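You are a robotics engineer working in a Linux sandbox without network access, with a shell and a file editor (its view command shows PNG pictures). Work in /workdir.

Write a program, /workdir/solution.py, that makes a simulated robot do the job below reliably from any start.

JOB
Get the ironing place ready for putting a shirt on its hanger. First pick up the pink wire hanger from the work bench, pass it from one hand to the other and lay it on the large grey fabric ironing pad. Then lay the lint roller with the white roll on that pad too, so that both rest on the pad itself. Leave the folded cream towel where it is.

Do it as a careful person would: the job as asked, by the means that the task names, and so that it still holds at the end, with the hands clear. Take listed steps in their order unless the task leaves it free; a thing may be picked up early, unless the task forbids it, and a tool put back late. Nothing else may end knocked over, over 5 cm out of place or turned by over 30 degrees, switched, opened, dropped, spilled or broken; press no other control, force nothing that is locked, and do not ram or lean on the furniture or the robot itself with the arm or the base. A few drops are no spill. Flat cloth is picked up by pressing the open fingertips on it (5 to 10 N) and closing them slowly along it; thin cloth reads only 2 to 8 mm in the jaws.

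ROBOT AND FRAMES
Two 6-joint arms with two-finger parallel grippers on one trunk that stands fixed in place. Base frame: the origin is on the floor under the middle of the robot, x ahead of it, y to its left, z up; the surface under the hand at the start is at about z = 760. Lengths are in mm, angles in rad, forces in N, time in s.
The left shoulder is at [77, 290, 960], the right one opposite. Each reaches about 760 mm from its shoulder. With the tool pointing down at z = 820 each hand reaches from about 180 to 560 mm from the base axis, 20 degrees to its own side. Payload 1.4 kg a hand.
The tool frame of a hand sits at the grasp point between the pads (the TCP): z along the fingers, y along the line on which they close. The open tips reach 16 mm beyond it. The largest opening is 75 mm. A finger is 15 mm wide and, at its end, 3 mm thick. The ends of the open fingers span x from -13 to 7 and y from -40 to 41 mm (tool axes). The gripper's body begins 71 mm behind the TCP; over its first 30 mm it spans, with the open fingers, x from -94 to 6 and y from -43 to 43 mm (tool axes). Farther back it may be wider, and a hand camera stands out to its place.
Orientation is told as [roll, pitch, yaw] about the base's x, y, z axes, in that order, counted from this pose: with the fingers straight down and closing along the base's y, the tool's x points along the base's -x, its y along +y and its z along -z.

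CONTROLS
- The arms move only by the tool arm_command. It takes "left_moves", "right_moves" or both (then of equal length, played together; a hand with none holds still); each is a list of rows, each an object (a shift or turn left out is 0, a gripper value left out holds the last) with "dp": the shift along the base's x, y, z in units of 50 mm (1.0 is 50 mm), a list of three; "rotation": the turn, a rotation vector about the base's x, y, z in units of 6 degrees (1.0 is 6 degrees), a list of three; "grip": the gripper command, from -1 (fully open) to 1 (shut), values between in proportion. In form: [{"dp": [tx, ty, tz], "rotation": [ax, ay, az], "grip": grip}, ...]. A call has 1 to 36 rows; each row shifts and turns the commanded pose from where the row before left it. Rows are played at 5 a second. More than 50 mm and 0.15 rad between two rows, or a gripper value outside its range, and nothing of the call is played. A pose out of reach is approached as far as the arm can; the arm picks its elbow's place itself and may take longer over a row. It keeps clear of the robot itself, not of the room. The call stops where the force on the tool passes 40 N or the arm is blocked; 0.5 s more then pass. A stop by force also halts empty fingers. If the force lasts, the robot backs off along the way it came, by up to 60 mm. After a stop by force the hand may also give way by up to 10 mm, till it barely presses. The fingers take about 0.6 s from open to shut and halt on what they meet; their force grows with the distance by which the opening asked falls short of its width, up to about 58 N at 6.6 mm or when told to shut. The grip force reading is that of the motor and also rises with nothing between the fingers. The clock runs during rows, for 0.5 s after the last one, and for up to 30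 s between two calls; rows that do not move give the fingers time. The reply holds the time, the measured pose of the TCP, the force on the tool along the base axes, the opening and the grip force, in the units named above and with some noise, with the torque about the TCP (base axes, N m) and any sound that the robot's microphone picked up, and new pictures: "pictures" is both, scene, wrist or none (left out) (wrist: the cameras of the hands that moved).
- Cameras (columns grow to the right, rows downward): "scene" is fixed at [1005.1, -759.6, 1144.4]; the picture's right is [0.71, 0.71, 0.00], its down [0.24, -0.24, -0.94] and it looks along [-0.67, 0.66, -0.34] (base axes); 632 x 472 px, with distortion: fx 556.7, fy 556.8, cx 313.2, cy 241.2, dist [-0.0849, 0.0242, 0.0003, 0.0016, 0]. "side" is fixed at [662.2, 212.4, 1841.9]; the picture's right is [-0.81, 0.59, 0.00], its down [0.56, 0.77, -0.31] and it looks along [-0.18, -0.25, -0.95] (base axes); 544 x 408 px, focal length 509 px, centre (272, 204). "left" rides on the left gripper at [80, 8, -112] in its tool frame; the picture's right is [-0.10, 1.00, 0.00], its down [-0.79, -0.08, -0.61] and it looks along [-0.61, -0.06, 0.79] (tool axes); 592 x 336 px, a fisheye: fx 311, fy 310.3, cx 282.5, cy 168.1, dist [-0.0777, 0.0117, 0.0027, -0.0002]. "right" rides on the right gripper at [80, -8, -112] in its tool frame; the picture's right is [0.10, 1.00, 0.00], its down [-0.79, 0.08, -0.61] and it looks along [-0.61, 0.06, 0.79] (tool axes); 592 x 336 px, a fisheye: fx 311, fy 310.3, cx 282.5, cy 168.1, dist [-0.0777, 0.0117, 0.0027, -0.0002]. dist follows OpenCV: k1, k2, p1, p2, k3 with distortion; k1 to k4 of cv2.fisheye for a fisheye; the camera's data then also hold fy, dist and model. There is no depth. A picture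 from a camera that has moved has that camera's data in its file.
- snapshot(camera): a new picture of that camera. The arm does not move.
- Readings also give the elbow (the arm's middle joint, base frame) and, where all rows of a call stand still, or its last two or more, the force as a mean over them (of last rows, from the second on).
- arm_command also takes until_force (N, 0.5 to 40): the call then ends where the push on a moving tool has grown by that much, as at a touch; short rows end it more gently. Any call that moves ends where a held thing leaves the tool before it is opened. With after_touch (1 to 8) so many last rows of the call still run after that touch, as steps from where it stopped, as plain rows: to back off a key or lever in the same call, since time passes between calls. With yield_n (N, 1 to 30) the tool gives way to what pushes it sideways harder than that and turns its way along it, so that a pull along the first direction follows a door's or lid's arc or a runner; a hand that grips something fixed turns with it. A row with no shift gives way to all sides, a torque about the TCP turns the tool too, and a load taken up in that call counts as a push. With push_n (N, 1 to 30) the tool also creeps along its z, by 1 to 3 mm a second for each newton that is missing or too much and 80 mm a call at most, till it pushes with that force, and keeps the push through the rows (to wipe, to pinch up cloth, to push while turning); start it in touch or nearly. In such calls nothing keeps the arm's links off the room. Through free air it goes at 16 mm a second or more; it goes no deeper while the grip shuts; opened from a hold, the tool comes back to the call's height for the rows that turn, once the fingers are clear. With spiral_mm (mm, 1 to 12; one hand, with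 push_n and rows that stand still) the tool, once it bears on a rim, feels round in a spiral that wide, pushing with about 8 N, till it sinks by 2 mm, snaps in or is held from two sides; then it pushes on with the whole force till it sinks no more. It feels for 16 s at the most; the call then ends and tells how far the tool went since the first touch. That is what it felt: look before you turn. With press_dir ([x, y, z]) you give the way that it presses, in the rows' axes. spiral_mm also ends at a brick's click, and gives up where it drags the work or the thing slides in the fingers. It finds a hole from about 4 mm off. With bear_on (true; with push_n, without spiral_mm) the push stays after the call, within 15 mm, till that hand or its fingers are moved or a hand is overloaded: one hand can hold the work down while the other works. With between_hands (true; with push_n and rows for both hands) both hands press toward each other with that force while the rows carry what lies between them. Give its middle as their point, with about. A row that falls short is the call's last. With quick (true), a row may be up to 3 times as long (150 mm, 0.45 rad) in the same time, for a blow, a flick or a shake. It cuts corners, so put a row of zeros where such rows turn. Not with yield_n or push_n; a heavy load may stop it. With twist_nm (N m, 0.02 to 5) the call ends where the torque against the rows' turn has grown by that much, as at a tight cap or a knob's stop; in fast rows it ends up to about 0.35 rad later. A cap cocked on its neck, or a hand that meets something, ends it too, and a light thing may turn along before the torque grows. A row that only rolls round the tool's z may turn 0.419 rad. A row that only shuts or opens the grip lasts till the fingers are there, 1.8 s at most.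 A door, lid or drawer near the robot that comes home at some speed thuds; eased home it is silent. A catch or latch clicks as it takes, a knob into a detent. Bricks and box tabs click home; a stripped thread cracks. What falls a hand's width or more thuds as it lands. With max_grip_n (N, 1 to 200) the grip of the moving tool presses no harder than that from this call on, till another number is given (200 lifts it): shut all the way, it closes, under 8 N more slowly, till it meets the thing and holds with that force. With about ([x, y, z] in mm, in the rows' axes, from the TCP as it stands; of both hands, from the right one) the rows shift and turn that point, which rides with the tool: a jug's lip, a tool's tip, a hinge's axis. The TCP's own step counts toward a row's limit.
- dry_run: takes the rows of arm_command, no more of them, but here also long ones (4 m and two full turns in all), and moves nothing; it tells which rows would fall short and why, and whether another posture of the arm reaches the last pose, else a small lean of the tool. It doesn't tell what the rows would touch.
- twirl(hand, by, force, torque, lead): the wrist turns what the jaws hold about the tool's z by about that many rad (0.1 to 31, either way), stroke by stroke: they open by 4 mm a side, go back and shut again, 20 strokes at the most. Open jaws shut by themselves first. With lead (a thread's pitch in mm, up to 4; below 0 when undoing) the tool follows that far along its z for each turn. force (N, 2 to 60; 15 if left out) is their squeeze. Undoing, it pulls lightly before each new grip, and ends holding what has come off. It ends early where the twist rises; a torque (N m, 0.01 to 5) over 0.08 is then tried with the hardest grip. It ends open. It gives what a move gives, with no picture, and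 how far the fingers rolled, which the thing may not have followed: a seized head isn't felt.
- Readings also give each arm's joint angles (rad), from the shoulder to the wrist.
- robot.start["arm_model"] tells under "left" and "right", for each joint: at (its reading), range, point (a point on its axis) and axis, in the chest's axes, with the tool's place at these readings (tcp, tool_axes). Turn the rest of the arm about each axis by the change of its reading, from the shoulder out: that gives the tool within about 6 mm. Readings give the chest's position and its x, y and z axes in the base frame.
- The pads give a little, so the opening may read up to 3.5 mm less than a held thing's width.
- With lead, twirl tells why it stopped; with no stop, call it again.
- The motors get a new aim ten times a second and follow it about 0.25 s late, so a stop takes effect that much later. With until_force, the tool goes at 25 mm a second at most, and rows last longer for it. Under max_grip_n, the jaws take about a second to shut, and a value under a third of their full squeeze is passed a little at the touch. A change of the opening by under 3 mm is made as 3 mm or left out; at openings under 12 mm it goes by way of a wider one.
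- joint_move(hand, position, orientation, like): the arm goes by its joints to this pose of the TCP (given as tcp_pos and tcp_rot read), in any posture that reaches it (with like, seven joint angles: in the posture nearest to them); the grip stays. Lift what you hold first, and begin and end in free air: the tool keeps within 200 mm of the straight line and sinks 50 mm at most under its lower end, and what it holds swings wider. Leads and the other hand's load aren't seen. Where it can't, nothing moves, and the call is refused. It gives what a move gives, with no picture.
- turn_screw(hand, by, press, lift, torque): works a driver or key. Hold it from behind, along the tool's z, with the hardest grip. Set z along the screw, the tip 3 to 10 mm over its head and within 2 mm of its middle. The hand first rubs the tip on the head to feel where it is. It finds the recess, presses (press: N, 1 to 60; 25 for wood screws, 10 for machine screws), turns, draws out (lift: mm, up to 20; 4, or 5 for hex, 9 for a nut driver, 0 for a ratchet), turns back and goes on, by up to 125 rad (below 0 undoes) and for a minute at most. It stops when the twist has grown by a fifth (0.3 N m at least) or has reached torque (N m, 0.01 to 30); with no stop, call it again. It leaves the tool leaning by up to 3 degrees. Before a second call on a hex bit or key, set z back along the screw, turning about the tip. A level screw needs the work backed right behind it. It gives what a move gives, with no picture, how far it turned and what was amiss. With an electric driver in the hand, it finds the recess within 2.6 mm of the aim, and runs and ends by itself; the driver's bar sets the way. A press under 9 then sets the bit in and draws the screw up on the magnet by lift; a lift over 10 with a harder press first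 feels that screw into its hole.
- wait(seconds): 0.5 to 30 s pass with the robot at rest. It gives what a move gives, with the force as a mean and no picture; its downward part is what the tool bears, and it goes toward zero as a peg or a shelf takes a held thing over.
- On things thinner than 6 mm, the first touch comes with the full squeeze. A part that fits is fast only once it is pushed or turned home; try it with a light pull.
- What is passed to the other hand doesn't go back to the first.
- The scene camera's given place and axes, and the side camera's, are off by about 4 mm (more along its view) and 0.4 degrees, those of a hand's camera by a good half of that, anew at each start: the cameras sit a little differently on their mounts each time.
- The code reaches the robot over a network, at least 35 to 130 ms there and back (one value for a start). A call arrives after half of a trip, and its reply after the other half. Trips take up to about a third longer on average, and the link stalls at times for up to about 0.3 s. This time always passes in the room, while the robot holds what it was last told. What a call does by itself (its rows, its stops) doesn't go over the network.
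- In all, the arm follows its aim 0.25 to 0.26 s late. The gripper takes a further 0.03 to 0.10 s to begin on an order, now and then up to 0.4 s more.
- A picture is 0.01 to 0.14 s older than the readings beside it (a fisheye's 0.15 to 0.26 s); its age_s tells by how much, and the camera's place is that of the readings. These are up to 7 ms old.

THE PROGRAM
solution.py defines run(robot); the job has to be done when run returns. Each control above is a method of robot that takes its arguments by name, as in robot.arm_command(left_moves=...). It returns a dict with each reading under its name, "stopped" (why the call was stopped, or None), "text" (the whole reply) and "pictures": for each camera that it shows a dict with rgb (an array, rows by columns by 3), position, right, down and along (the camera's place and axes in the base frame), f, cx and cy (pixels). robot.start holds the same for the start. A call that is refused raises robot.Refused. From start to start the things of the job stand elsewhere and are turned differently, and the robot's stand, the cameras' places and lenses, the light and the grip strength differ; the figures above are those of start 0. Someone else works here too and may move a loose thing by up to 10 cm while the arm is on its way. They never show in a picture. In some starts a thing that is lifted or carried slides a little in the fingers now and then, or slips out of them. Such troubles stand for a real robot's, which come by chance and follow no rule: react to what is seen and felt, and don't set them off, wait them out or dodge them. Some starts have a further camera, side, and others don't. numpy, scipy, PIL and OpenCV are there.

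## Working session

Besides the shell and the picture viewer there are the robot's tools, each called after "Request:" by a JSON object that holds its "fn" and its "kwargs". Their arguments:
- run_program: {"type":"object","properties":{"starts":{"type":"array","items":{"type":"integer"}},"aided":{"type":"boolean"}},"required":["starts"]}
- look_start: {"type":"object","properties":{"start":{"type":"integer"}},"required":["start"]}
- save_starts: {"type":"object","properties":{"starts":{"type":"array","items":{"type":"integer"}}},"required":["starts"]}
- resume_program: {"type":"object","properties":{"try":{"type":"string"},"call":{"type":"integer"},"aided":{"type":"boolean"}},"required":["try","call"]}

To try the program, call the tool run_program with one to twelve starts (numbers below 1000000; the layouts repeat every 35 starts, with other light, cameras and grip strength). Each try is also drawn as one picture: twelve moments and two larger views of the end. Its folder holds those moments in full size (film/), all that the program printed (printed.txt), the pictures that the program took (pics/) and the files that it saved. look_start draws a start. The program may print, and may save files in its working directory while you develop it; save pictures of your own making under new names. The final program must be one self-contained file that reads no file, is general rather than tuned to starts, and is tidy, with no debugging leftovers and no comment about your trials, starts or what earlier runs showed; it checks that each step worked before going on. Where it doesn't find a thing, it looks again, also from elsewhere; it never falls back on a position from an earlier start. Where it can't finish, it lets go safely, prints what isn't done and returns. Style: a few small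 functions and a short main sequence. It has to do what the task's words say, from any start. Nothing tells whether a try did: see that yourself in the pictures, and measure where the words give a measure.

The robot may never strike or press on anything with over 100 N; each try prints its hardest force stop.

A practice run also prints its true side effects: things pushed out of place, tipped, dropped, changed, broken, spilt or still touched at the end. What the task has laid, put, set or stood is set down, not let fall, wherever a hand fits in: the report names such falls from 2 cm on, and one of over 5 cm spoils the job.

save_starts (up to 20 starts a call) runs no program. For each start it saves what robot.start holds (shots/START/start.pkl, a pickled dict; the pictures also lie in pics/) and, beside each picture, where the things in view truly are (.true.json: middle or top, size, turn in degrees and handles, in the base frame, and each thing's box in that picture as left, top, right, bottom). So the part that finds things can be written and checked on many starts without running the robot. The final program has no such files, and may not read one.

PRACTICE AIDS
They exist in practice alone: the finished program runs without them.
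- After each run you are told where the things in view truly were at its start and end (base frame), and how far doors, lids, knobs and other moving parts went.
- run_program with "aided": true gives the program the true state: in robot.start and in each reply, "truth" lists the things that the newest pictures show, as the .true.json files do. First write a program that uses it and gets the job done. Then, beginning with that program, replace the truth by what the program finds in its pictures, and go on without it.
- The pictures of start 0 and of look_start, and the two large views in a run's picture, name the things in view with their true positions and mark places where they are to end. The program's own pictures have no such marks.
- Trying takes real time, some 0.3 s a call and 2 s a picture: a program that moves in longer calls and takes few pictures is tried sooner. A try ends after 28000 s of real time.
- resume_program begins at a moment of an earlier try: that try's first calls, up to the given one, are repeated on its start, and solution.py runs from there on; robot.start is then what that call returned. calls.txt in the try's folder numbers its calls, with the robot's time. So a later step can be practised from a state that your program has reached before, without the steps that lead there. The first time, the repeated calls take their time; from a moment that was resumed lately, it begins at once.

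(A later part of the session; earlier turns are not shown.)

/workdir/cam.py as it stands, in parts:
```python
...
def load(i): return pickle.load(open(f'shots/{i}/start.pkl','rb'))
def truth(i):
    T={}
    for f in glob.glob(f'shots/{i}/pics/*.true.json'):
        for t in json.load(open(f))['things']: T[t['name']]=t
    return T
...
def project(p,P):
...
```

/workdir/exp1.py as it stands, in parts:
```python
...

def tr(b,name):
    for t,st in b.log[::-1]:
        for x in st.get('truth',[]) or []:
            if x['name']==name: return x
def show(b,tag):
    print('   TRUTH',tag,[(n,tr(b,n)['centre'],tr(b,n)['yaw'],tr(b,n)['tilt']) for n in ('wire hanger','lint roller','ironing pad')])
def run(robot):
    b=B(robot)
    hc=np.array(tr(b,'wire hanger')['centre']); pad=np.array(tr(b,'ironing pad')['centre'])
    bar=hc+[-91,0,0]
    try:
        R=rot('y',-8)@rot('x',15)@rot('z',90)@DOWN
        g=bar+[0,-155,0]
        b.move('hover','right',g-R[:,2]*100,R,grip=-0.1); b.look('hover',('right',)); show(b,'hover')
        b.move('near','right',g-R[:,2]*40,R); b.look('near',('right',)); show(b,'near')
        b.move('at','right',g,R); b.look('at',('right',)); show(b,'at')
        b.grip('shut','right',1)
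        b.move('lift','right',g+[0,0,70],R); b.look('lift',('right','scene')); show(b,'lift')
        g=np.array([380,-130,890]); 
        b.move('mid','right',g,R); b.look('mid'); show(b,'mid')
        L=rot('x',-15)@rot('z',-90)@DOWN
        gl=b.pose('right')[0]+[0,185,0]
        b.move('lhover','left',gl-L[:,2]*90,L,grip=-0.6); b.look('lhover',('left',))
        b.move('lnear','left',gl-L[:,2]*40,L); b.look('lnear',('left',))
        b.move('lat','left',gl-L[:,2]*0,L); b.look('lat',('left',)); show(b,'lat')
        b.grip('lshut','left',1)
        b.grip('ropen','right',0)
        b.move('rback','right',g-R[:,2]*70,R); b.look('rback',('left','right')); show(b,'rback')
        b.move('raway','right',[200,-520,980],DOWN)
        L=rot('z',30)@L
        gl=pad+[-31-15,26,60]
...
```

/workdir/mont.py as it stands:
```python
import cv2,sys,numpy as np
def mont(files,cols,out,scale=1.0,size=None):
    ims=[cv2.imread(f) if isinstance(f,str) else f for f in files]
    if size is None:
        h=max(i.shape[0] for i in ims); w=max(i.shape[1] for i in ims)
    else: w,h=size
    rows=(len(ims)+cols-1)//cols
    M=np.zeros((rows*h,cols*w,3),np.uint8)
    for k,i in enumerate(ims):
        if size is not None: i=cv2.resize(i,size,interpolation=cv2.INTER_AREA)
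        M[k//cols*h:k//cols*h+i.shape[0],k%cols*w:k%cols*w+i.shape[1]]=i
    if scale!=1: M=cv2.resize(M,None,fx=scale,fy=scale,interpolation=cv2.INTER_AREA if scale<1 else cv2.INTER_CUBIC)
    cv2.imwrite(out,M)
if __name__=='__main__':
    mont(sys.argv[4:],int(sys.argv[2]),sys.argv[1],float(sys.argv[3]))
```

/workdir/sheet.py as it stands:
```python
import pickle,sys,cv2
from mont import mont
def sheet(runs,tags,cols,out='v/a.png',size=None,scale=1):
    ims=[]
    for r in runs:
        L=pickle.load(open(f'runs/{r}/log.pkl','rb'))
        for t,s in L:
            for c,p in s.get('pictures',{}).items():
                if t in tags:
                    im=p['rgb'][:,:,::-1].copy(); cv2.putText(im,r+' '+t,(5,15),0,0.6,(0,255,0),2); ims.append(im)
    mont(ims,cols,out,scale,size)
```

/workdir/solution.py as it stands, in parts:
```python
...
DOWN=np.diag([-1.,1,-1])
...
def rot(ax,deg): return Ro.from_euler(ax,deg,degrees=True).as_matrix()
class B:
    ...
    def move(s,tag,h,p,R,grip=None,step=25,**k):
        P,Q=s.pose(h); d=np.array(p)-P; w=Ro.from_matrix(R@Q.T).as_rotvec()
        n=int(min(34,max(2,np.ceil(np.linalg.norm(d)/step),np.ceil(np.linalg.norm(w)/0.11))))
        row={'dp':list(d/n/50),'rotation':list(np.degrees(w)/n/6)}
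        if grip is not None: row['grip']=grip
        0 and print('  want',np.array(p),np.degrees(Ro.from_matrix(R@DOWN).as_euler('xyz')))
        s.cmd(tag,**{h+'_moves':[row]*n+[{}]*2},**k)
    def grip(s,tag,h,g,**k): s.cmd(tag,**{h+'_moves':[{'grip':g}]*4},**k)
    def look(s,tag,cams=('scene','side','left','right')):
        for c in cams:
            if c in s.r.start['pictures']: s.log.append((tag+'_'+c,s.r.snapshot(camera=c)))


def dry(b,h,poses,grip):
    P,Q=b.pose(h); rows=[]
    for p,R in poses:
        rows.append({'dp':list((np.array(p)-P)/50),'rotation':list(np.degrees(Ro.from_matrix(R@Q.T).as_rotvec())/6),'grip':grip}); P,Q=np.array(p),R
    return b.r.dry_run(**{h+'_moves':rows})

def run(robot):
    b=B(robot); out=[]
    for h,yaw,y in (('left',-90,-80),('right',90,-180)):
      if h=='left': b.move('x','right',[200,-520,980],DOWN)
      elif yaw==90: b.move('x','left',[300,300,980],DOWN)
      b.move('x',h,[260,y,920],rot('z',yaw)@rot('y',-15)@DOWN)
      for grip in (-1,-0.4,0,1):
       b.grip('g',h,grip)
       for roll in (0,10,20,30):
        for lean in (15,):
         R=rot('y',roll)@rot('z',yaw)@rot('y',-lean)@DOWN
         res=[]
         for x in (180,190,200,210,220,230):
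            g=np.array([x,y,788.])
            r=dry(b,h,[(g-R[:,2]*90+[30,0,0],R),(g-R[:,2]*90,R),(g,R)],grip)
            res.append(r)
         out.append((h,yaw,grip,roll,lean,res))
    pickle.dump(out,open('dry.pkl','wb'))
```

```bash
cd /workdir; python3 -c "
import pickle,re,glob
O=pickle.load(open(sorted(glob.glob('runs/*/dry.pkl'))[-1],'rb'))
for h,yaw,g,roll,lean,res in O:
    print(h,yaw,g,roll,lean,[ (lambda m: 'ok' if not m else m.group(1)+':'+m.group(2)[-4:]+':'+m.group(3))(re.search(r'\(row (\d): ([^;]*); short by ([\d]+)',r['text'])) for r in res])
print(O[0][5][-1]); print(O[0][5][2]['text'])
"
```

```text
left -90 -1 0 15 ['2:body:27', '2:body:17', '2:body:8', '3:body:69', '3:body:42', 'ok']
left -90 -1 10 15 ['3:body:89', '3:body:89', '3:body:55', '3:body:29', 'ok', 'ok']
left -90 -1 20 15 ['3:body:86', '3:body:61', '3:body:29', 'ok', 'ok', 'ok']
left -90 -1 30 15 ['3:body:60', '3:body:41', '3:body:21', 'ok', 'ok', 'ok']
left -90 -0.4 0 15 ['2:body:16', '2:body:5', '3:body:63', '3:body:39', 'ok', 'ok']
left -90 -0.4 10 15 ['3:body:90', '3:body:52', '3:body:26', 'ok', 'ok', 'ok']
left -90 -0.4 20 15 ['3:body:58', '3:body:27', 'ok', 'ok', 'ok', 'ok']
left -90 -0.4 30 15 ['3:body:41', '3:body:21', 'ok', 'ok', 'ok', 'ok']
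left -90 0 0 15 ['2:body:8', '3:body:75', '3:body:45', 'ok', 'ok', 'ok']
left -90 0 10 15 ['3:body:61', '3:body:35', 'ok', 'ok', 'ok', 'ok']
left -90 0 20 15 ['3:body:36', 'ok', 'ok', 'ok', 'ok', 'ok']
left -90 0 30 15 ['3:body:28', 'ok', 'ok', 'ok', 'ok', 'ok']
left -90 1 0 15 ['3:body:45', '3:body:16', '3:body:15', 'ok', 'ok', 'ok']
left -90 1 10 15 ['3:body:12', '3:body:4', 'ok', 'ok', 'ok', 'ok']
left -90 1 20 15 ['ok', 'ok', 'ok', 'ok', 'ok', 'ok']
left -90 1 30 15 ['ok', 'ok', 'ok', 'ok', 'ok', 'ok']
right 90 -1 0 15 ['2:body:22', '2:body:12', '3:body:89', '3:body:53', '3:body:29', 'ok']
right 90 -1 10 15 ['3:body:85', '3:body:84', '3:body:43', '3:body:17', 'ok', 'ok']
right 90 -1 20 15 ['3:body:76', '3:body:46', '3:body:15', 'ok', 'ok', 'ok']
right 90 -1 30 15 ['3:body:51', '3:body:31', '3:body:12', 'ok', 'ok', 'ok']
right 90 -0.4 0 15 ['2:body:10', '3:body:87', '3:body:51', '3:body:27', 'ok', 'ok']
right 90 -0.4 10 15 ['3:body:81', '3:body:41', '3:body:16', 'ok', 'ok', 'ok']
right 90 -0.4 20 15 ['3:body:45', '3:body:10', 'ok', 'ok', 'ok', 'ok']
right 90 -0.4 30 15 ['3:body:33', '3:body:13', 'ok', 'ok', 'ok', 'ok']
right 90 0 0 15 ['3:body:90', '3:body:58', '3:body:33', 'ok', 'ok', 'ok']
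right 90 0 10 15 ['3:body:48', '3:body:23', 'ok', 'ok', 'ok', 'ok']
right 90 0 20 15 ['3:body:24', 'ok', 'ok', 'ok', 'ok', 'ok']
right 90 0 30 15 ['3:body:20', 'ok', 'ok', 'ok', 'ok', 'ok']
right 90 1 0 15 ['3:body:33', '3:body:13', 'ok', 'ok', 'ok', 'ok']
right 90 1 10 15 ['3:body:9', 'ok', 'ok', 'ok', 'ok', 'ok']
right 90 1 20 15 ['ok', 'ok', 'ok', 'ok', 'ok', 'ok']
right 90 1 30 15 ['ok', 'ok', 'ok', 'ok', 'ok', 'ok']
{'stopped': None, 'text': 'every row is in reach', 'every row is in reach': '', 'truth': [{'name': 'wire hanger', 'centre': [484.0, -100.0, 818.0], 'size': [407.0, 5.0, 227.0], 'yaw': 90.0, 'tilt': 90, 'foot_top_z': [815.0, 820.0]}, {'name': 'ironing pad', 'centre': [370.0, 330.0, 767.0], 'size': [380.0, 320.0, 14.0], 'yaw': 90.0, 'tilt': 0, 'foot_top_z': [760.0, 774.0]}, {'name': 'lint roller', 'centre': [207.0, -111.0, 786.0], 'size': [217.0, 51.0, 51.0], 'yaw': -81.0, 'tilt': 0, 'foot_top_z': [760.0, 811.0], 'handles': [[198.0, -55.0, 786.0]]}, {'name': 'folded hand towel', 'centre': [395.0, -91.0, 787.0], 'size': [238.0, 176.0, 55.0], 'yaw': 90.0, 'tilt': 0, 'foot_top_z': [750.0, 823.0]}], 'pictures': {}}
left hand would fall short: row 2, 3 (row 2: the arm would meet the robot's body; short by 8.0 mm and 0.0 rad; no clear posture reaches the last pose from here)
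```

```bash
cd /workdir; python3 - <<'E'
s=open('solution.py').read()
i=s.index('def run(robot')
s=s[:i]+'''
def tr(b,name):
    for t,st in b.log[::-1]:
        for x in st.get('truth',[]) or []:
            if x['name']==name: return x
def sh(b,tag):
    r=tr(b,'lint roller'); print(tag,r['centre'],r['handles'][0],r['yaw'],r['tilt'],'tcp',b.st['left_tcp_pos'],b.st['left_width'],(b.st['stopped'] or '')[:60])
def run(robot):
    b=B(robot)
    b.move('x','right',[200,-520,980],DOWN)
    try:
      for k,(u,op) in enumerate(((-45,-1),(60,-0.5),(25,-0.5),(40,-0.5))):
        r=tr(b,'lint roller'); c=np.array(r['centre']); a=np.array(r['handles'][0])-c; a[2]=0; a/=np.linalg.norm(a)
        g=c+u*a
        yaw=np.degrees(np.arctan2(-abs(a[1]),-a[0]*np.sign(a[1])))
        lean=max(10,(np.hypot(g[0]-60,g[1]-300)-440)/4.5)
        L=rot('z',yaw)@rot('y',-lean)@DOWN
        b.move(f'rhover','left',g-L[:,2]*110,L,grip=op); b.look('rhover',('left',))
        b.move('rnear','left',g-L[:,2]*50,L); b.look('rnear',('left',))
        b.move('rat','left',g+[0,0,1],L)
        b.grip('rshut','left',1)
        b.move('rlift','left',g+[0,0,90],L,step=15); b.look('rlift',('left',)); sh(b,f'u={u} lean={lean:.0f} lift')
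        b.move('rside','left',g+[0,120,90],L); b.move('rside','left',g+[0,0,90],L); b.look('rside',('scene',)); sh(b,'   moved')
        b.move('rdown','left',g+[0,0,15],L)
        b.move('rdown','left',g-[0,0,8],L,step=10,until_force=5)
        b.grip('ropen','left',op)
        b.move('rup','left',g-L[:,2]*110,L); b.look('rup',('left',)); sh(b,'   down')
    finally:
        pickle.dump(b.log,open('log.pkl','wb'))
'''
open('solution.py','w').write(s)
E
```

```text
(no output)
```

Request:
{"fn": "run_program", "kwargs": {"starts": [30,12], "aided": true}}

```text
start 30: the program ran to its end; ended at 84 s after 65 calls; force stops 0; side effects: none; picture: runs/007_start30/film.png
truly, at the start (base frame, mm): wire hanger middle [584.0, -150.0, 818.0], turned 90.0 degrees; ironing pad middle [470.0, 280.0, 767.0], turned 90.0 degrees; lint roller middle [355.0, -55.0, 786.0], turned 92.0 degrees; folded hand towel middle [495.0, -141.0, 787.0], turned 90.0 degrees; left bench drawer middle [412.0, 233.0, 632.0], slid to 0.0 (shut 0.0, open 330.0); middle bench drawer middle [412.0, -220.0, 632.0], slid to 0.0 (shut 0.0, open 330.0); right bench drawer middle [412.0, -673.0, 632.0], slid to 0.0 (shut 0.0, open 330.0); bench light switch rocker middle [280.0, 545.0, 1243.0], turned to 7.0 degrees (shut -7.0, open 7.0)
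truly, at the end (base frame, mm): wire hanger middle [584.0, -150.0, 818.0], turned 90.0 degrees; ironing pad middle [470.0, 280.0, 767.0], turned 90.0 degrees; lint roller middle [361.0, -58.0, 786.0], turned 97.0 degrees; folded hand towel middle [495.0, -141.0, 787.0], turned 90.0 degrees; middle bench drawer middle [412.0, -220.0, 632.0], slid to 0.0 (shut 0.0, open 330.0); left bench drawer middle [412.0, 233.0, 632.0], slid to 0.0 (shut 0.0, open 330.0); right bench drawer middle [412.0, -673.0, 632.0], slid to 0.0 (shut 0.0, open 330.0)
truly, parts that move: left bench drawer slides from 0 (shut) to 330 (open) mm: 0 at the start, 0 to 0 on the way, 0 at the end; middle bench drawer slides from 0 (shut) to 330 (open) mm: 0 at the start, 0 to 0 on the way, 0 at the end; right bench drawer slides from 0 (shut) to 330 (open) mm: 0 at the start, 0 to 0 on the way, 0 at the end; bench light switch rocker turns from -7 (shut) to 7 (open) degrees: 7 at the start, 7 to 7 on the way, 7 at the end
u=-45 lean=10 lift [350.0, -53.0, 858.0] [352.0, -109.0, 856.0] 92.0 2 tcp [348.9, -6.5, 860.2] 51.2 
   moved [355.0, -52.0, 883.0] [356.0, -108.0, 884.0] 92.0 1 tcp [353.8, -4.7, 882.0] 51.2 
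   down [358.0, -57.0, 786.0] [360.0, -113.0, 786.0] 92.0 0 tcp [351.5, 8.5, 887.8] 75.0 
u=60 lean=16 lift [356.0, -61.0, 859.0] [360.0, -117.0, 858.0] 93.0 0 tcp [359.3, -117.8, 858.2] 29.1 
   moved [358.0, -61.0, 885.0] [361.0, -117.0, 887.0] 93.0 3 tcp [361.2, -117.5, 886.0] 29.1 
   down [358.0, -57.0, 786.0] [362.0, -114.0, 786.0] 94.0 0 tcp [356.6, -84.8, 885.5] 56.0 
u=25 lean=10 lift [358.0, -56.0, 852.0] [363.0, -112.0, 851.0] 96.0 2 tcp [359.1, -78.3, 854.5] 24.1 
   moved [361.0, -61.0, 874.0] [366.0, -117.0, 876.0] 95.0 2 tcp [362.9, -82.4, 877.6] 24.1 
   down [358.0, -59.0, 786.0] [364.0, -116.0, 786.0] 95.0 0 tcp [354.3, -61.9, 886.0] 56.0 
u=40 lean=13 lift [356.0, -60.0, 862.0] [363.0, -116.0, 862.0] 97.0 1 tcp [360.1, -97.3, 860.1] 26.9 
   moved [361.0, -60.0, 885.0] [368.0, -116.0, 887.0] 97.0 2 tcp [365.1, -97.7, 883.2] 26.9 
   down [361.0, -58.0, 786.0] [369.0, -114.0, 786.0] 97.0 0 tcp [354.5, -72.8, 884.9] 56.0

start 12: the program ran to its end; ended at 87 s after 65 calls; force stops 0; side effects: none; picture: runs/007_start12/film.png
truly, at the start (base frame, mm): wire hanger middle [584.0, -150.0, 818.0], turned 90.0 degrees; ironing pad middle [470.0, 280.0, 767.0], turned 90.0 degrees; lint roller middle [335.0, -89.0, 786.0], turned -95.0 degrees; folded hand towel middle [495.0, -141.0, 787.0], turned 90.0 degrees; left bench drawer middle [412.0, 233.0, 632.0], slid to 0.0 (shut 0.0, open 330.0); middle bench drawer middle [413.0, -220.0, 632.0], slid to 0.0 (shut 0.0, open 330.0); bench light switch rocker middle [280.0, 545.0, 1243.0], turned to 7.0 degrees (shut -7.0, open 7.0); right bench drawer middle [413.0, -673.0, 632.0], slid to 0.0 (shut 0.0, open 330.0)
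truly, at the end (base frame, mm): wire hanger middle [584.0, -150.0, 818.0], turned 90.0 degrees; ironing pad middle [470.0, 280.0, 767.0], turned 90.0 degrees; lint roller middle [324.0, -107.0, 786.0], turned -101.0 degrees; folded hand towel middle [495.0, -141.0, 787.0], turned 90.0 degrees; middle bench drawer middle [413.0, -220.0, 632.0], slid to 0.0 (shut 0.0, open 330.0); left bench drawer middle [412.0, 233.0, 632.0], slid to 0.0 (shut 0.0, open 330.0); right bench drawer middle [413.0, -673.0, 632.0], slid to 0.0 (shut 0.0, open 330.0)
truly, parts that move: left bench drawer slides from 0 (shut) to 330 (open) mm: 0 at the start, 0 to 0 on the way, 0 at the end; middle bench drawer slides from 0 (shut) to 330 (open) mm: 0 at the start, 0 to 0 on the way, 0 at the end; bench light switch rocker turns from -7 (shut) to 7 (open) degrees: 7 at the start, 7 to 7 on the way, 7 at the end; right bench drawer slides from 0 (shut) to 330 (open) mm: 0 at the start, 0 to 0 on the way, 0 at the end
u=-45 lean=16 lift [328.0, -86.0, 856.0] [338.0, -30.0, 858.0] -100.0 2 tcp [326.4, -129.6, 853.6] 51.3 
   moved [334.0, -88.0, 887.0] [344.0, -32.0, 885.0] -100.0 4 tcp [332.3, -131.4, 885.7] 51.3 
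   down [335.0, -92.0, 786.0] [344.0, -37.0, 786.0] -99.0 0 tcp [329.5, -103.5, 876.5] 75.0 
u=60 lean=10 lift [328.0, -85.0, 856.0] [334.0, -29.0, 858.0] -96.0 2 tcp [339.3, -25.8, 858.5] 27.1 
   moved [332.0, -88.0, 883.0] [338.0, -32.0, 882.0] -96.0 1 tcp [342.9, -29.6, 880.7] 27.1 
   down [338.0, -95.0, 786.0] [344.0, -39.0, 786.0] -96.0 0 tcp [344.1, -14.8, 885.7] 56.1 
u=25 lean=10 lift [326.0, -98.0, 857.0] [335.0, -43.0, 859.0] -99.0 3 tcp [336.3, -62.9, 858.8] 24.6 
   moved [332.0, -105.0, 881.0] [341.0, -50.0, 879.0] -99.0 2 tcp [342.1, -69.9, 879.1] 24.6 
   down [332.0, -107.0, 786.0] [341.0, -51.0, 786.0] -99.0 0 tcp [340.0, -50.7, 884.7] 56.6 
u=40 lean=10 lift [321.0, -99.0, 851.0] [332.0, -43.0, 853.0] -101.0 3 tcp [333.0, -59.4, 855.2] 23.5 
   moved [328.0, -105.0, 881.0] [339.0, -50.0, 881.0] -101.0 1 tcp [340.2, -65.8, 881.9] 23.5 
   down [324.0, -107.0, 786.0] [335.0, -51.0, 786.0] -101.0 0 tcp [341.4, -51.0, 888.4] 56.4
```

```bash
cd /workdir; python3 -c "
from cam import *
np.set_printoptions(precision=2,suppress=True,linewidth=150)
D={}
for i in range(35):
    s=load(i);T=truth(i)
    px,py,_=T['ironing pad']['centre']; r=T['lint roller']; c=np.array(r['centre']); a=(np.array(r['handles'][0])-c)/56
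    for cam in ('scene','side'):
        p=s['pictures'][cam]; im=p['rgb'].astype(float)
        def col(P):
            uv=np.round(project(p,np.array(P))).astype(int).reshape(-1,2); ok=(uv[:,0]>=0)&(uv[:,1]>=0)&(uv[:,0]<im.shape[1])&(uv[:,1]<im.shape[0]); uv=uv[ok]
            return im[uv[:,1],uv[:,0]]
        g=np.array([(x,y,0) for x in range(-30,31,6) for y in range(-30,31,6)])
        f=lambda v: np.array([np.log((v[0]+4)/(v[1]+4)),np.log((v[2]+4)/(v[1]+4)),np.log(v.mean()+4)])
        w=f(np.median(col(g+[px+200,py-330,760]),0))
        D.setdefault('wood',[]).append(w)
        for n,P in (('pad',g+[px+100,py-130,774]),('towel',g*.5+[px-20,py-420,812]),('roll',g*.2+c-57*a+[0,0,20]),('handle',g*.1+c+56*a+[0,0,8])):
            v=f(np.median(col(P),0)); D.setdefault(n,[]).append(v); D.setdefault(n+'-wood',[]).append(v-w)
        v=col(np.array([(x,y,818) for x in range(-12,13,1) for y in range(-80,81,4)])+[px+114-91,py-430,0]); k=np.argsort(v[:,0]+v[:,2]-2*v[:,1])[-60:]
        v=f(np.median(v[k],0)); D.setdefault('pink'+cam,[]).append(v); D.setdefault('pink-wood'+cam,[]).append(v-w)
for n,v in D.items():
    v=np.array(v); print(n.ljust(16),np.median(v,0),np.percentile(v,2,0),np.percentile(v,98,0))
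"
python3 -c "
from sheet import *
import numpy as np
from cam import *
from scipy.spatial.transform import Rotation as Ro
DOWN=np.diag([-1.,1,-1])
ims=[]
for r,tags in (('003_start1',['near_right','wait_right','lat_left']),('007_start30',['rhover_left']),('004_start3',['over_left']),('004_start17',['hover_right'])):
    L=pickle.load(open(f'/workdir/runs/{r}/log.pkl','rb')); done=set()
    for t,s in L:
        if 'left_width' in s: st=s
        if t in tags and t not in done:
            done.add(t); h=t.split('_')[1]; p=s['pictures'][h]; w=st[h+'_width']/2
            R=Ro.from_euler('xyz',st[h+'_tcp_rot']).as_matrix()@DOWN; P=np.array(st[h+'_tcp_pos'])
            im=(255*(p['rgb'][:,:,::-1]/255.)**.6).astype(np.uint8).copy()
            for sg in (1,-1):
                pts=np.array([[7,w,16],[7,w+3,16],[-13,w,16],[-13,w+3,16],[7,w,-62],[7,w+27,-62],[-45,w,-62],[-45,w+27,-62]])*[1,sg,1]
                uv=project(p,pts@R.T+P); cv2.polylines(im,[cv2.convexHull(uv.astype(np.int32))],True,(0,255,0))
            pts=np.array([[x,y,-62] for x in(-70,-25) for y in (-60,0,60)]+[[-10,60,-95],[-10,-60,-95]])
            uv=project(p,pts@R.T+P); cv2.polylines(im,[cv2.convexHull(uv.astype(np.int32))],True,(0,255,255))
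            ims.append(im)
mont(ims,3,'v/a.png')
"
```

```text
wood             [ 0.23 -0.36  4.8 ] [ 0.15 -0.46  4.63] [ 0.3  -0.28  5.01]
pad              [ 0.   -0.03  4.65] [-0.08 -0.1   4.44] [0.08 0.05 4.88]
pad-wood         [-0.22  0.34 -0.14] [-0.25  0.29 -0.28] [-0.19  0.37  0.02]
towel            [ 0.09 -0.19  4.97] [ 0.01 -0.25  4.77] [ 0.15 -0.1   5.18]
towel-wood       [-0.14  0.19  0.18] [-0.17  0.11  0.07] [-0.1   0.23  0.26]
roll             [ 0.06 -0.1   5.1 ] [-0.02 -0.17  4.67] [ 0.14 -0.03  5.29]
roll-wood        [-0.17  0.27  0.29] [-0.21  0.2  -0.12] [-0.13  0.32  0.37]
handle           [ 0.06 -0.07  4.57] [-0.03 -0.37  4.28] [0.23 0.01 4.91]
handle-wood      [-0.18  0.3  -0.24] [-0.22  0.01 -0.4 ] [-0.01  0.34 -0.02]
pinkscene        [ 0.33 -0.06  4.83] [ 0.26 -0.13  4.65] [0.38 0.02 5.  ]
pink-woodscene   [0.08 0.33 0.07] [ 0.04  0.29 -0.14] [0.12 0.35 0.16]
pinkside         [ 0.24 -0.06  5.04] [ 0.17 -0.12  4.88] [0.29 0.   5.19]
pink-woodside    [0.03 0.28 0.18] [-0.01  0.24  0.08] [0.06 0.32 0.31]
```

View /workdir/v/a.png

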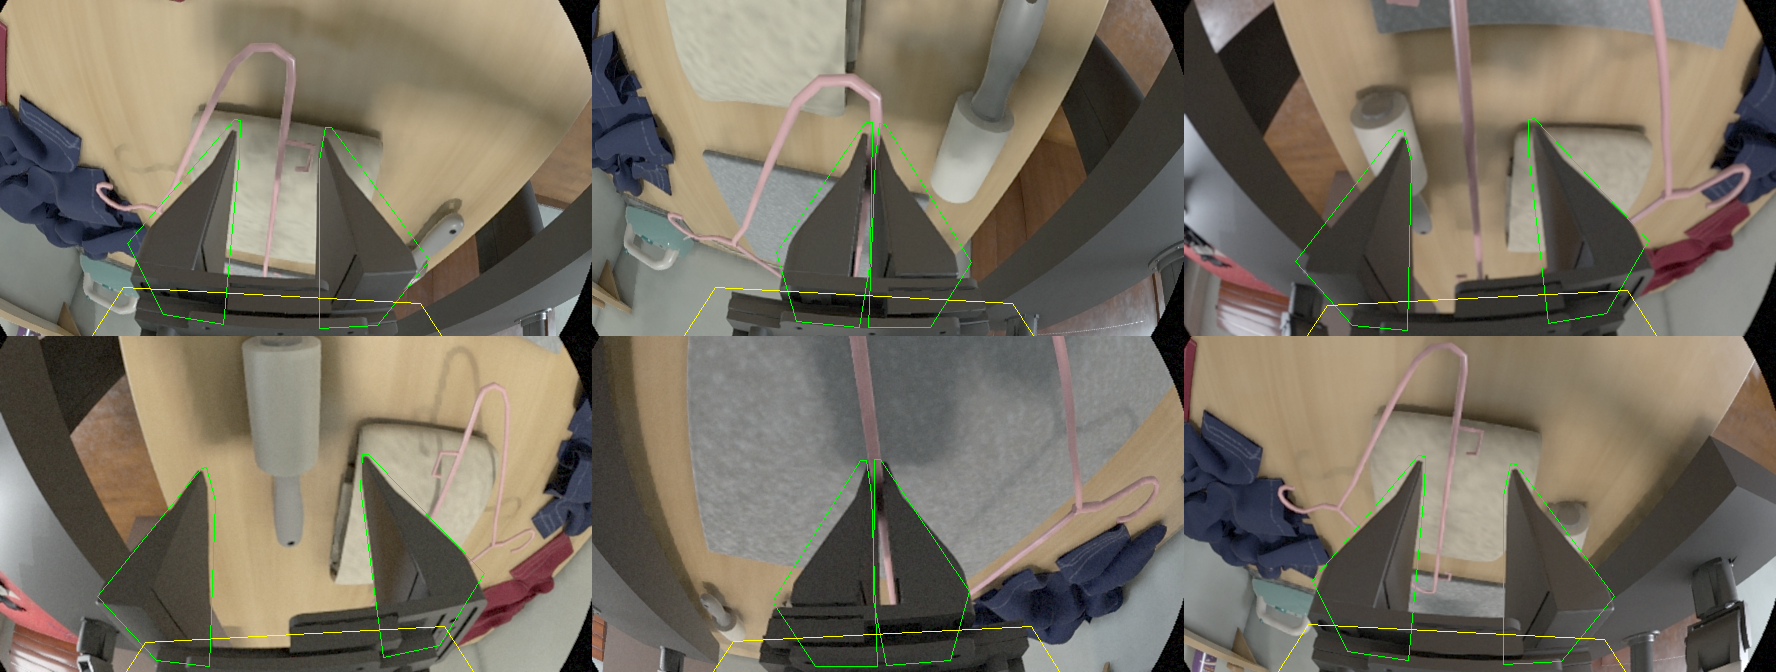

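```bash
cd /workdir; mkdir -p src; cat > src/a_head.py <<'E'
"""Pass the pink wire hanger from hand to hand and lay it on the ironing pad, then lay the lint roller beside it.

Poses are 4 x 4 matrices in the base frame (mm). Things are found by fitting their outline to a picture.
A pose fitted in a hand's picture shares that hand's reading error, so the hand is steered by it directly.
"""
import itertools
import re
from types import SimpleNamespace

import cv2
import numpy as np
from scipy.ndimage import gaussian_filter, map_coordinates, maximum_filter
from scipy.spatial.transform import Rotation

BENCH_Z = 760.0
UP = np.array([0.0, 0.0, 1.0])


class Unfinished(Exception):
    """A step could not be done."""


# ---------------------------------------------------------------- geometry

def shift(x=0.0, y=0.0, z=0.0):
    pose = np.eye(4)
    pose[:3, 3] = x, y, z
    return pose


def turn(axis, degrees):
    pose = np.eye(4)
    pose[:3, :3] = Rotation.from_euler(axis, degrees, degrees=True).as_matrix()
    return pose


def apply(pose, points):
    return np.asarray(points, float) @ pose[:3, :3].T + pose[:3, 3]


def nudged(pose, step):
    """The pose shifted by step[:3] and turned about its own origin by step[3:], in base axes."""
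    new = shift(*(pose[:3, 3] + step[:3]))
    new[:3, :3] = Rotation.from_rotvec(step[3:]).as_matrix() @ pose[:3, :3]
    return new


def step_between(start, end):
    return np.r_[end[:3, 3] - start[:3, 3], Rotation.from_matrix(end[:3, :3] @ start[:3, :3].T).as_rotvec()]


def heading(pose):
    return np.degrees(np.arctan2(-pose[0, 1], pose[1, 1]))


def levelled(pose):
    return shift(*pose[:3, 3]) @ turn("z", heading(pose))


def unit(vectors):
    return vectors / (np.linalg.norm(vectors, axis=-1, keepdims=True) + 1e-9)


def along_line(corners, spacing):
    """Points about `spacing` apart on a flat polyline, and the line's direction at each."""
    corners = np.c_[np.asarray(corners, float), np.zeros(len(corners))]
    points, directions = [], []
    for a, b in zip(corners, corners[1:]):
        count = max(1, round(np.linalg.norm(b - a) / spacing))
        points.append(a + np.outer((np.arange(count) + 0.5) / count, b - a))
        directions.append(np.tile(unit(b - a), (count, 1)))
    return np.vstack(points), np.vstack(directions)

E
cat > src/b_see.py <<'E'

# ---------------------------------------------------------------- pictures

class View:
    """A picture as log colours (red/green, blue/green, brightness), with the gripper masked out."""

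    def __init__(self, picture, tool=None, opening=0.0):
        self.camera, self.tool = picture, tool
        self.eye = np.asarray(picture["position"], float)
        self.axes = np.array([picture[k] for k in ("right", "down", "along")], float)
        rgb = cv2.GaussianBlur(np.asarray(picture["rgb"], np.float32), (0, 0), 0.7) + 4
        red, green, blue = np.moveaxis(np.log(rgb), 2, 0)
        self.colour = np.dstack([red - green, blue - green, np.log(rgb.mean(2))])
        self.clear = np.ones(red.shape, np.uint8)
        if tool is not None:
            self.mask_gripper(opening / 2)

    def mask_gripper(self, half):
        finger = [(x, half + y, z) for xs, ys, z in (((9, -13), (-2, 5), 18), ((9, -45), (-2, 29), -62))
                  for x in xs for y in ys]
        body = [(x, y, z) for x, z in ((-12, -64), (-70, -62), (0, -92)) for y in (-64, -20, 20, 64)]
        for part in (np.array(finger), np.array(finger) * (1, -1, 1), body):
            outline = cv2.convexHull(self.project(apply(self.tool, part)).astype(np.int32))
            cv2.fillConvexPoly(self.clear, outline, 0)
        rows, columns = np.indices(self.clear.shape)
        self.clear[np.hypot(columns - self.camera["cx"], rows - self.camera["cy"]) > 0.97 * self.camera["f"]] = 0

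    def project(self, points):
        camera = self.camera
        x, y, z = np.moveaxis((points - self.eye) @ self.axes.T, -1, 0)
        k = np.r_[camera["dist"], 0] if camera.get("dist") is not None else np.zeros(5)
        radius = np.hypot(x, y) + 1e-9
        angle = np.arctan2(radius, z)
        if camera.get("model") == "fisheye":
            scale = angle * np.polyval([k[3], k[2], k[1], k[0], 1], angle ** 2) / radius
            u, v = x * scale, y * scale
        else:
            scale = np.tan(np.minimum(angle, 1.1)) / radius
            x, y = x * scale, y * scale
            r2 = x * x + y * y
            radial = np.polyval([k[4], k[1], k[0], 1], r2)
            u = x * radial + 2 * k[2] * x * y + k[3] * (r2 + 2 * x * x)
            v = y * radial + 2 * k[3] * x * y + k[2] * (r2 + 2 * y * y)
        return np.stack([camera["f"] * u + camera["cx"], camera.get("fy", camera["f"]) * v + camera["cy"]], -1)

    @staticmethod
    def sample(image, pixels):
        pixels = pixels.astype(np.float32)
        return cv2.remap(image.astype(np.float32), pixels[..., 0], pixels[..., 1], cv2.INTER_LINEAR)

    def shows(self, pixels):
        return self.sample(self.clear, pixels) > 0.99


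def likeness(colour, chroma, spread):
    return np.clip(1 - np.hypot(colour[..., 0] - chroma[0], colour[..., 1] - chroma[1]) / spread, 0, 1)


def pinkness(colour):
    return likeness(colour, (0.45, 0.03), 0.6) * np.clip((colour[..., 2] - 3.0) / 0.7, 0, 1)


def greyness(colour):
    return likeness(colour, (0.0, 0.0), 0.5) * np.clip((colour[..., 2] - 3.0) / 0.5, 0, 1)


def woodness(colour):
    return np.clip(colour[..., 0] - colour[..., 1], -0.1, 0.7)


# ---------------------------------------------------------------- the things
# Each has a flat template and a map to search it in, and an outline and a colour cue for the fine fit.
# cue() gets the colours on the outline and just inside and outside of it.

class Hanger:
    """Origin at the middle of the bar, x toward the hook, y along the bar."""
    name = "hanger"
    levels = (BENCH_Z + 10, BENCH_Z + 35, BENCH_Z + 58)
    slack = (20.0, 0.12)
    size, cell, turn_step = 215, 3.0, 4
    half = [(0, 188), (5, 197), (15, 201), (26, 197), (34, 187), (88, 62), (119, 0)]
    hook = [(119, 0), (140, 0), (171, 20), (185, 23), (198, 15), (204, 2), (200, -13), (188, -22), (175, -23)]
    frame = [(x, -y) for x, y in half[::-1]] + half
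    points, directions = map(np.vstack, zip(along_line(frame, 6), along_line(hook, 6)))
    template = points, np.ones(len(points))

    @staticmethod
    def search_map(view):
        pink = pinkness(view.colour)
        width = 9 if view.tool is None else 23
        ridge = cv2.morphologyEx(pink, cv2.MORPH_TOPHAT, np.ones((width, width), np.uint8))
        return cv2.dilate(np.clip(ridge - 0.06, 0, 0.25) * np.clip(pink * 5 - 2, 0, 1), np.ones((3, 3), np.uint8))

    def outline(self, eye):
        return self.points, self.directions, 2.6

    @staticmethod
    def cue(on, inside, outside):
        return (pinkness(on) - np.maximum(pinkness(inside), pinkness(outside))) / 0.2


class Pad:
    """Origin at the middle of the top face, y along the long side."""
    name = "pad"
    levels = (BENCH_Z + 14,)
    slack = (0.0, 0.0)
    size, cell, turn_step = 290, 5.0, 5
    half_size = np.array([160.0, 190.0])
    corners = half_size * [(1, 1), (-1, 1), (-1, -1), (1, -1), (1, 1)]
    points, directions = along_line(corners, 10)
    template = (np.vstack([along_line(corners * 0.88, 10)[0], along_line(corners * 0.5, 20)[0],
                           along_line(corners * 1.12, 10)[0]]), None)
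    template = template[0], np.where((np.abs(template[0][:, :2]) < half_size).all(1), 1.0, -1.0)

    @staticmethod
    def search_map(view):
        return np.clip(greyness(view.colour) * 4 - 2.4, -1, 1)

    def outline(self, eye):
        faces_eye = np.sum(np.cross(self.directions, UP) * (eye - self.points), 1) > 0
        return self.points - np.outer(faces_eye, 12 * UP), self.directions, 0.0

    @staticmethod
    def cue(on, inside, outside):
        return (woodness(outside) - woodness(inside)) / 0.3 * (woodness(inside) < 0.35)


class Roller:
    """Origin at the middle of its axis, y toward the end of the handle."""
    name = "roller"
    levels = (BENCH_Z + 26, BENCH_Z + 40)
    slack = (6.0, 0.03)
    size, cell, turn_step = 135, 3.0, 6
    radius, roll = 25.5, (-107.0, -6.0)
    handle = np.array([(-4, 15.0), (8, 12.5), (22, 11.5), (45, 13.3), (65, 14.5), (90, 13.6), (100, 12), (106, 7.5)])
    template = (np.array([(x, y, 0) for x in (-46, -15, 0, 15, 46) for y in range(-100, -10, 6)]
                         + [(x, y, 0) for x in (-32, 0, 32) for y in range(15, 100, 6)], float), None)
    template = template[0], np.where(np.abs(template[0][:, 0]) > 20, -0.5, np.where(template[0][:, 1] < 0, 1 / 3, 1))

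    @staticmethod
    def search_map(view):
        return np.clip(view.colour[..., 2] - np.median(view.colour[..., 2]), -0.6, 0.6) + 1.2 * greyness(view.colour)

    def outline(self, eye):
        distance = np.hypot(eye[0], eye[2])
        toward = np.array([eye[0], 0, eye[2]]) / distance
        axis = np.array([0.0, 1.0, 0.0])
        sideways = np.cross(axis, toward)

        def on_ring(y, radius, angle):
            return y * axis + radius * (np.cos(angle) * toward + np.sin(angle) * sideways)

        def grazing(radius):
            return np.arccos(min(radius / distance, 0.95))

        def rim(y, faces_eye, way):
            edge = grazing(self.radius)
            angles = np.linspace(edge, 2 * np.pi - edge if faces_eye else -edge, 14)
            return [on_ring(y, self.radius, way * a) for a in angles]

        def flank(profile, way):
            return [on_ring(y, r, way * grazing(r)) for y, r in profile]

        roll = [(y, self.radius) for y in np.linspace(*self.roll, 16)]
        handle = [(y, np.interp(y, *self.handle.T)) for y in np.r_[6:100:6, 102, 106]]
        lines = [flank(roll, 1), rim(self.roll[1], eye[1] > self.roll[1], 1), flank(roll[::-1], -1),
                 rim(self.roll[0], eye[1] < self.roll[0], -1),
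                 flank(handle, 1) + [108.5 * axis] + flank(handle[::-1], -1)]
        points = np.vstack([(np.array(line[1:]) + line[:-1]) / 2 for line in lines])
        directions = unit(np.vstack([np.diff(line, axis=0) for line in lines]))
        on_handle = np.arange(len(points)) > len(points) - len(lines[-1])
        crossing = points + (eye - points) * ((self.roll[1] - points[:, 1]) / (eye[1] - points[:, 1] + 1e-6))[:, None]
        overlap = np.hypot(crossing[:, 0], crossing[:, 2]) < self.radius + 3
        covered = (eye[1] > 0) & (np.abs(points[:, 1] - self.roll[1]) < 0.1) & (np.abs(points @ sideways) < 15)
        keep = ~(on_handle & overlap) & ~(covered & (points @ toward < 0)) & ~(covered & (eye[1] < 0))
        return points[keep], directions[keep], 0.0

    @staticmethod
    def cue(on, inside, outside):
        change = (woodness(outside) - woodness(inside)) / 0.35 + np.abs(outside - inside)[..., 2] / 0.5
        return change * np.clip(greyness(inside) * 4 - 1.2, 0, 1)


HANGER, PAD, ROLLER = Hanger(), Pad(), Roller()


# ---------------------------------------------------------------- finding a thing in a picture

def search(thing, view, plane, reach, turns, count):
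    """The best template matches in the given plane, within `reach` of its origin."""
    ticks = np.arange(-(reach + thing.size), reach + thing.size + 1, thing.cell)
    grid = np.stack(np.meshgrid(ticks, ticks, [0.0], indexing="ij"), -1)[:, :, 0]
    pixels = view.project(apply(plane, grid))
    seen, flat = view.shows(pixels), view.sample(thing.search_map(view), pixels)
    points, weights = thing.template
    if abs(weights.sum()) < 1:
        blur = 40 / thing.cell
        flat = flat - gaussian_filter(flat * seen, blur) / (gaussian_filter(seen * 1.0, blur) + 1e-3)
    flat = cv2.GaussianBlur(np.float32(flat * seen), (0, 0), 1.2)
    half = int(thing.size / thing.cell)
    scores = []
    for angle in turns:
        kernel = np.zeros((2 * half + 1, 2 * half + 1), np.float32)
        cells = np.round(apply(turn("z", angle), points) / thing.cell).astype(int) + half
        np.add.at(kernel, (cells[:, 0], cells[:, 1]), weights)
        scores.append(cv2.matchTemplate(flat, kernel, cv2.TM_CCORR))
    scores, seeds = np.array(scores), []
    for _ in range(count):
        k, i, j = np.unravel_index(scores.argmax(), scores.shape)
        seeds.append(plane @ shift(ticks[i + half], ticks[j + half]) @ turn("z", turns[k]))
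        alike = np.abs((np.array(turns) - turns[k] + 180) % 360 - 180) < 20
        scores[alike, max(i - 10, 0):i + 11, max(j - 10, 0):j + 11] = -np.inf
    return seeds


def trace(thing, view, pose, span):
    """Look across the expected outline, `span` pixels each way, for the real one."""
    points, directions, radius = thing.outline(apply(np.linalg.inv(pose), view.eye))
    places = apply(pose, points)
    pixels = view.project(places)
    normals = unit(view.project(apply(pose, points + directions)) - pixels)[:, ::-1] * (-1, 1)
    flank = 1.8 + 1.15 * radius * view.camera["f"] / np.linalg.norm(places - view.eye, axis=1)
    offsets = np.arange(-span, span + 0.1, 0.5)

    def across(side):
        return pixels[:, None] + normals[:, None] * (offsets + side * flank[:, None])[..., None]

    cue = thing.cue(*(view.sample(view.colour, across(side)) for side in (0, -1, 1)))
    cue = gaussian_filter(cue * view.shows(across(-1)) * view.shows(across(1)), (0, 1.2))
    best = np.argmax(cue * (1 - 0.4 * (offsets / span) ** 2), 1)
    peak = cue[np.arange(len(cue)), best]
    near = np.abs(offsets - offsets[best, None]) <= flank[:, None]
    top = np.clip(cue - 0.7 * peak[:, None], 0, None) * near
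    offset = top @ offsets / (top.sum(1) + 1e-9)
    seen = view.shows(across(-1))[:, 2 * span] & view.shows(across(1))[:, 2 * span]
    return SimpleNamespace(points=points, normals=normals, pixels=pixels + normals * offset[:, None], offset=offset,
                           strength=np.clip(peak * 2.5 - 0.5, 0, 1), seen=seen)


def fit(thing, view, seed):
    """Refine a pose on the picture, keeping near the seed's height and tilt where the picture says little."""
    height, tilt = 5.0, 0.01
    if view.tool is not None:
        height, tilt = 6 + 0.05 * np.linalg.norm(seed[:2, 3] - view.tool[:2, 3]), 0.05
    spread = np.r_[60, 60, np.hypot(height, thing.slack[0]), [np.hypot(tilt, thing.slack[1])] * 2, 0.3]
    probes = np.diag([0.1] * 3 + [0.001] * 3)
    pose = seed
    for span in (16, 12, 8, 5, 4, 3) if view.tool is not None else (9, 6, 4, 3, 3):
        edge = trace(thing, view, pose, span)

        def misses(candidate):
            return np.sum((view.project(apply(candidate, edge.points)) - edge.pixels) * edge.normals, 1)

        slopes = np.array([(misses(nudged(pose, p)) - misses(pose)) / p.sum() for p in probes]).T
        for scale in (0.6 * span, 0.3 * span, 0.2 * span):
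            miss = misses(pose)
            weighted = slopes.T * edge.strength / (1 + (miss / max(scale, 1.0)) ** 2) ** 2 / (2 + 0.3 * span) ** 2
            information = weighted @ slopes + np.diag(spread ** -2.0)
            pose = nudged(pose, -np.linalg.solve(information, weighted @ miss + step_between(seed, pose) / spread ** 2))
    edge = trace(thing, view, pose, 4)
    support = edge.strength * edge.seen * np.exp(-(edge.offset / 2) ** 2)
    strain = np.sum((step_between(seed, pose) / spread) ** 2)
    score = support.sum() / max(edge.seen.sum(), 0.3 * len(support)) * np.exp(-max(strain - 9, 0) / 30)
    return SimpleNamespace(pose=pose, score=score, seen=edge.seen.mean(), view=view,
                           error=np.sqrt(np.diag(np.linalg.inv(information))))


def locate(thing, view, guess=None):
    """The best fit of the thing in this view: near the guess, or anywhere on the bench."""
    if guess is not None:
        seeds = [guess] + search(thing, view, guess, 45, np.arange(-3, 4) * thing.turn_step, 2)
    else:
        turns = np.arange(-90, 90, thing.turn_step) if thing is PAD else np.arange(-180, 180, thing.turn_step)
        seeds = [seed for z in thing.levels for seed in search(thing, view, shift(450, 0, z), 560, turns, 4)]
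    return max((fit(thing, view, seed) for seed in seeds), key=lambda found: found.score * found.seen ** 0.3)

E
cat > dev.py <<'E'
import sys,pickle,glob,json,time,numpy as np,cv2
exec(open('/workdir/src/a_head.py').read()); exec(open('/workdir/src/b_see.py').read())
from cam import load,truth
from mont import mont
np.set_printoptions(precision=1,suppress=True,linewidth=170)
DOWN=np.diag([-1.,1,-1,1])
def toolpose(st,h): return shift(*st[h+'_tcp_pos'])@turn('xyz',np.degrees(st[h+'_tcp_rot']))@DOWN
def mkview(st,c,p):
    return View(p,toolpose(st,c),st[c+'_width']) if c in('left','right') else View(p)
def tpose(thing,T):
    t=T[{'hanger':'wire hanger','pad':'ironing pad','roller':'lint roller'}[thing.name]]
    c=np.array(t['centre'])
    if thing.name=='hanger': return shift(*c)@turn('z',t['yaw']-90)@shift(-91.5)
    if thing.name=='pad': return shift(*c)@shift(z=7)@turn('z',t['yaw']-90)
    a=np.array(t['handles'][0])-c; y=t['yaw']-90
    if np.array([-np.sin(np.radians(y)),np.cos(np.radians(y))])@a[:2]<0: y+=180
    return shift(*c)@turn('z',y)
def draw(view,fits,txt='',sc=1):
    im=cv2.resize(view.camera['rgb'][:,:,::-1].copy(),None,fx=sc,fy=sc,interpolation=cv2.INTER_CUBIC)
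    for thing,pose in fits:
        e=trace(thing,view,pose,4); px=view.project(apply(pose,e.points))
        for p,s,v,o in zip(px,e.strength,e.seen,e.offset):
            if np.abs(p).max()<2000: cv2.circle(im,tuple(np.round((p*sc+(sc-1)/2)*16).astype(int).tolist()),16,(0,255,0) if v and s*np.exp(-(o/2)**2)>.5 else (0,0,255) if v else (255,100,0),-1,cv2.LINE_AA,4)
    cv2.putText(im,txt,(5,15),0,0.5,(0,255,255),1,cv2.LINE_AA)
    return im
def logviews(run):
    L=pickle.load(open(f'/workdir/runs/{run}/log.pkl','rb')); T={}
    for t,s in L:
        if 'left_width' in s: st=s
        for x in s.get('truth',[]) or []: T[x['name']]=x
        for c,p in s.get('pictures',{}).items(): yield t,c,mkview(st,c,p),dict(T)
E
cat > t1.py <<'E'
from dev import *
for i in map(int,sys.argv[1:]):
    s=load(i);T=truth(i); ims=[]
    for c,p in s['pictures'].items():
        v=mkview(s,c,p); F=[]; line=f'{i} {c:5}'
        for th in (HANGER,PAD,ROLLER):
            t0=time.time(); f=locate(th,v); d=step_between(tpose(th,T),f.pose); F.append((th,f.pose))
            line+=f' | {f.score:.2f} {f.seen:.2f} {np.round(np.r_[d[:3],np.degrees(d[3:])]).astype(int)} {time.time()-t0:.1f}s'
        print(line); ims.append(draw(v,F,f'{i} {c}'))
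    mont(ims,2,f'v/t1_{i}.png')
E
python3 t1.py 0 3
```

```text
0 scene | 0.96 1.00 [-3  5 -3 -1  0  1] 1.7s | 0.91 1.00 [-10  19  -7   0   0   0] 0.2s | 0.39 1.00 [-168 -119    0    0    0   61] 0.5s
0 right | 0.97 0.38 [ 13 -12 -16   0  -3   5] 1.7s | 0.98 0.86 [ -6  -4 -31  -4  -1   1] 0.2s | 0.75 1.00 [  0 -13 -14  -1   0   3] 0.5s
0 left  | 0.96 0.39 [ 22 -47 -50   0   1  -2] 1.7s | 0.97 0.80 [  0   5 -15   1   3  -1] 0.2s | 0.74 1.00 [  3 -25 -36   0   0  -3] 0.5s
0 side  | 0.96 1.00 [ -3  -5 -10   2   0   0] 1.7s | 0.86 0.76 [-1 -2 -6  0  0  0] 0.1s | 0.56 0.79 [499 204  14   0   0 -89] 0.5s
3 scene | 0.96 1.00 [-2  3 -8 -1  0  0] 1.4s | 0.92 1.00 [ 0  7 -8  0  0  0] 0.1s | 0.88 1.00 [ 5 -6 -1  0  0  0] 0.4s
3 right | 0.97 0.74 [-5  0 -7 -2  1  0] 1.5s | 0.97 0.37 [-31 -26   7  -1   1   1] 0.2s | 0.82 0.65 [-4 -6 -4  0  0  1] 0.5s
3 left  | 0.97 0.79 [ 30   2 -19   0  -1   3] 1.7s | 0.99 0.54 [-3 11 -4  1  0  3] 0.2s | 0.87 0.88 [ 25  -1 -10   0   0   3] 0.6s
3 side  | 0.98 1.00 [ -5   1 -17   0  -2   0] 1.6s | 0.81 1.00 [-4  3 -2  0  0  0] 0.1s | 0.97 1.00 [-4  0  0  0  0  0] 0.6s
```

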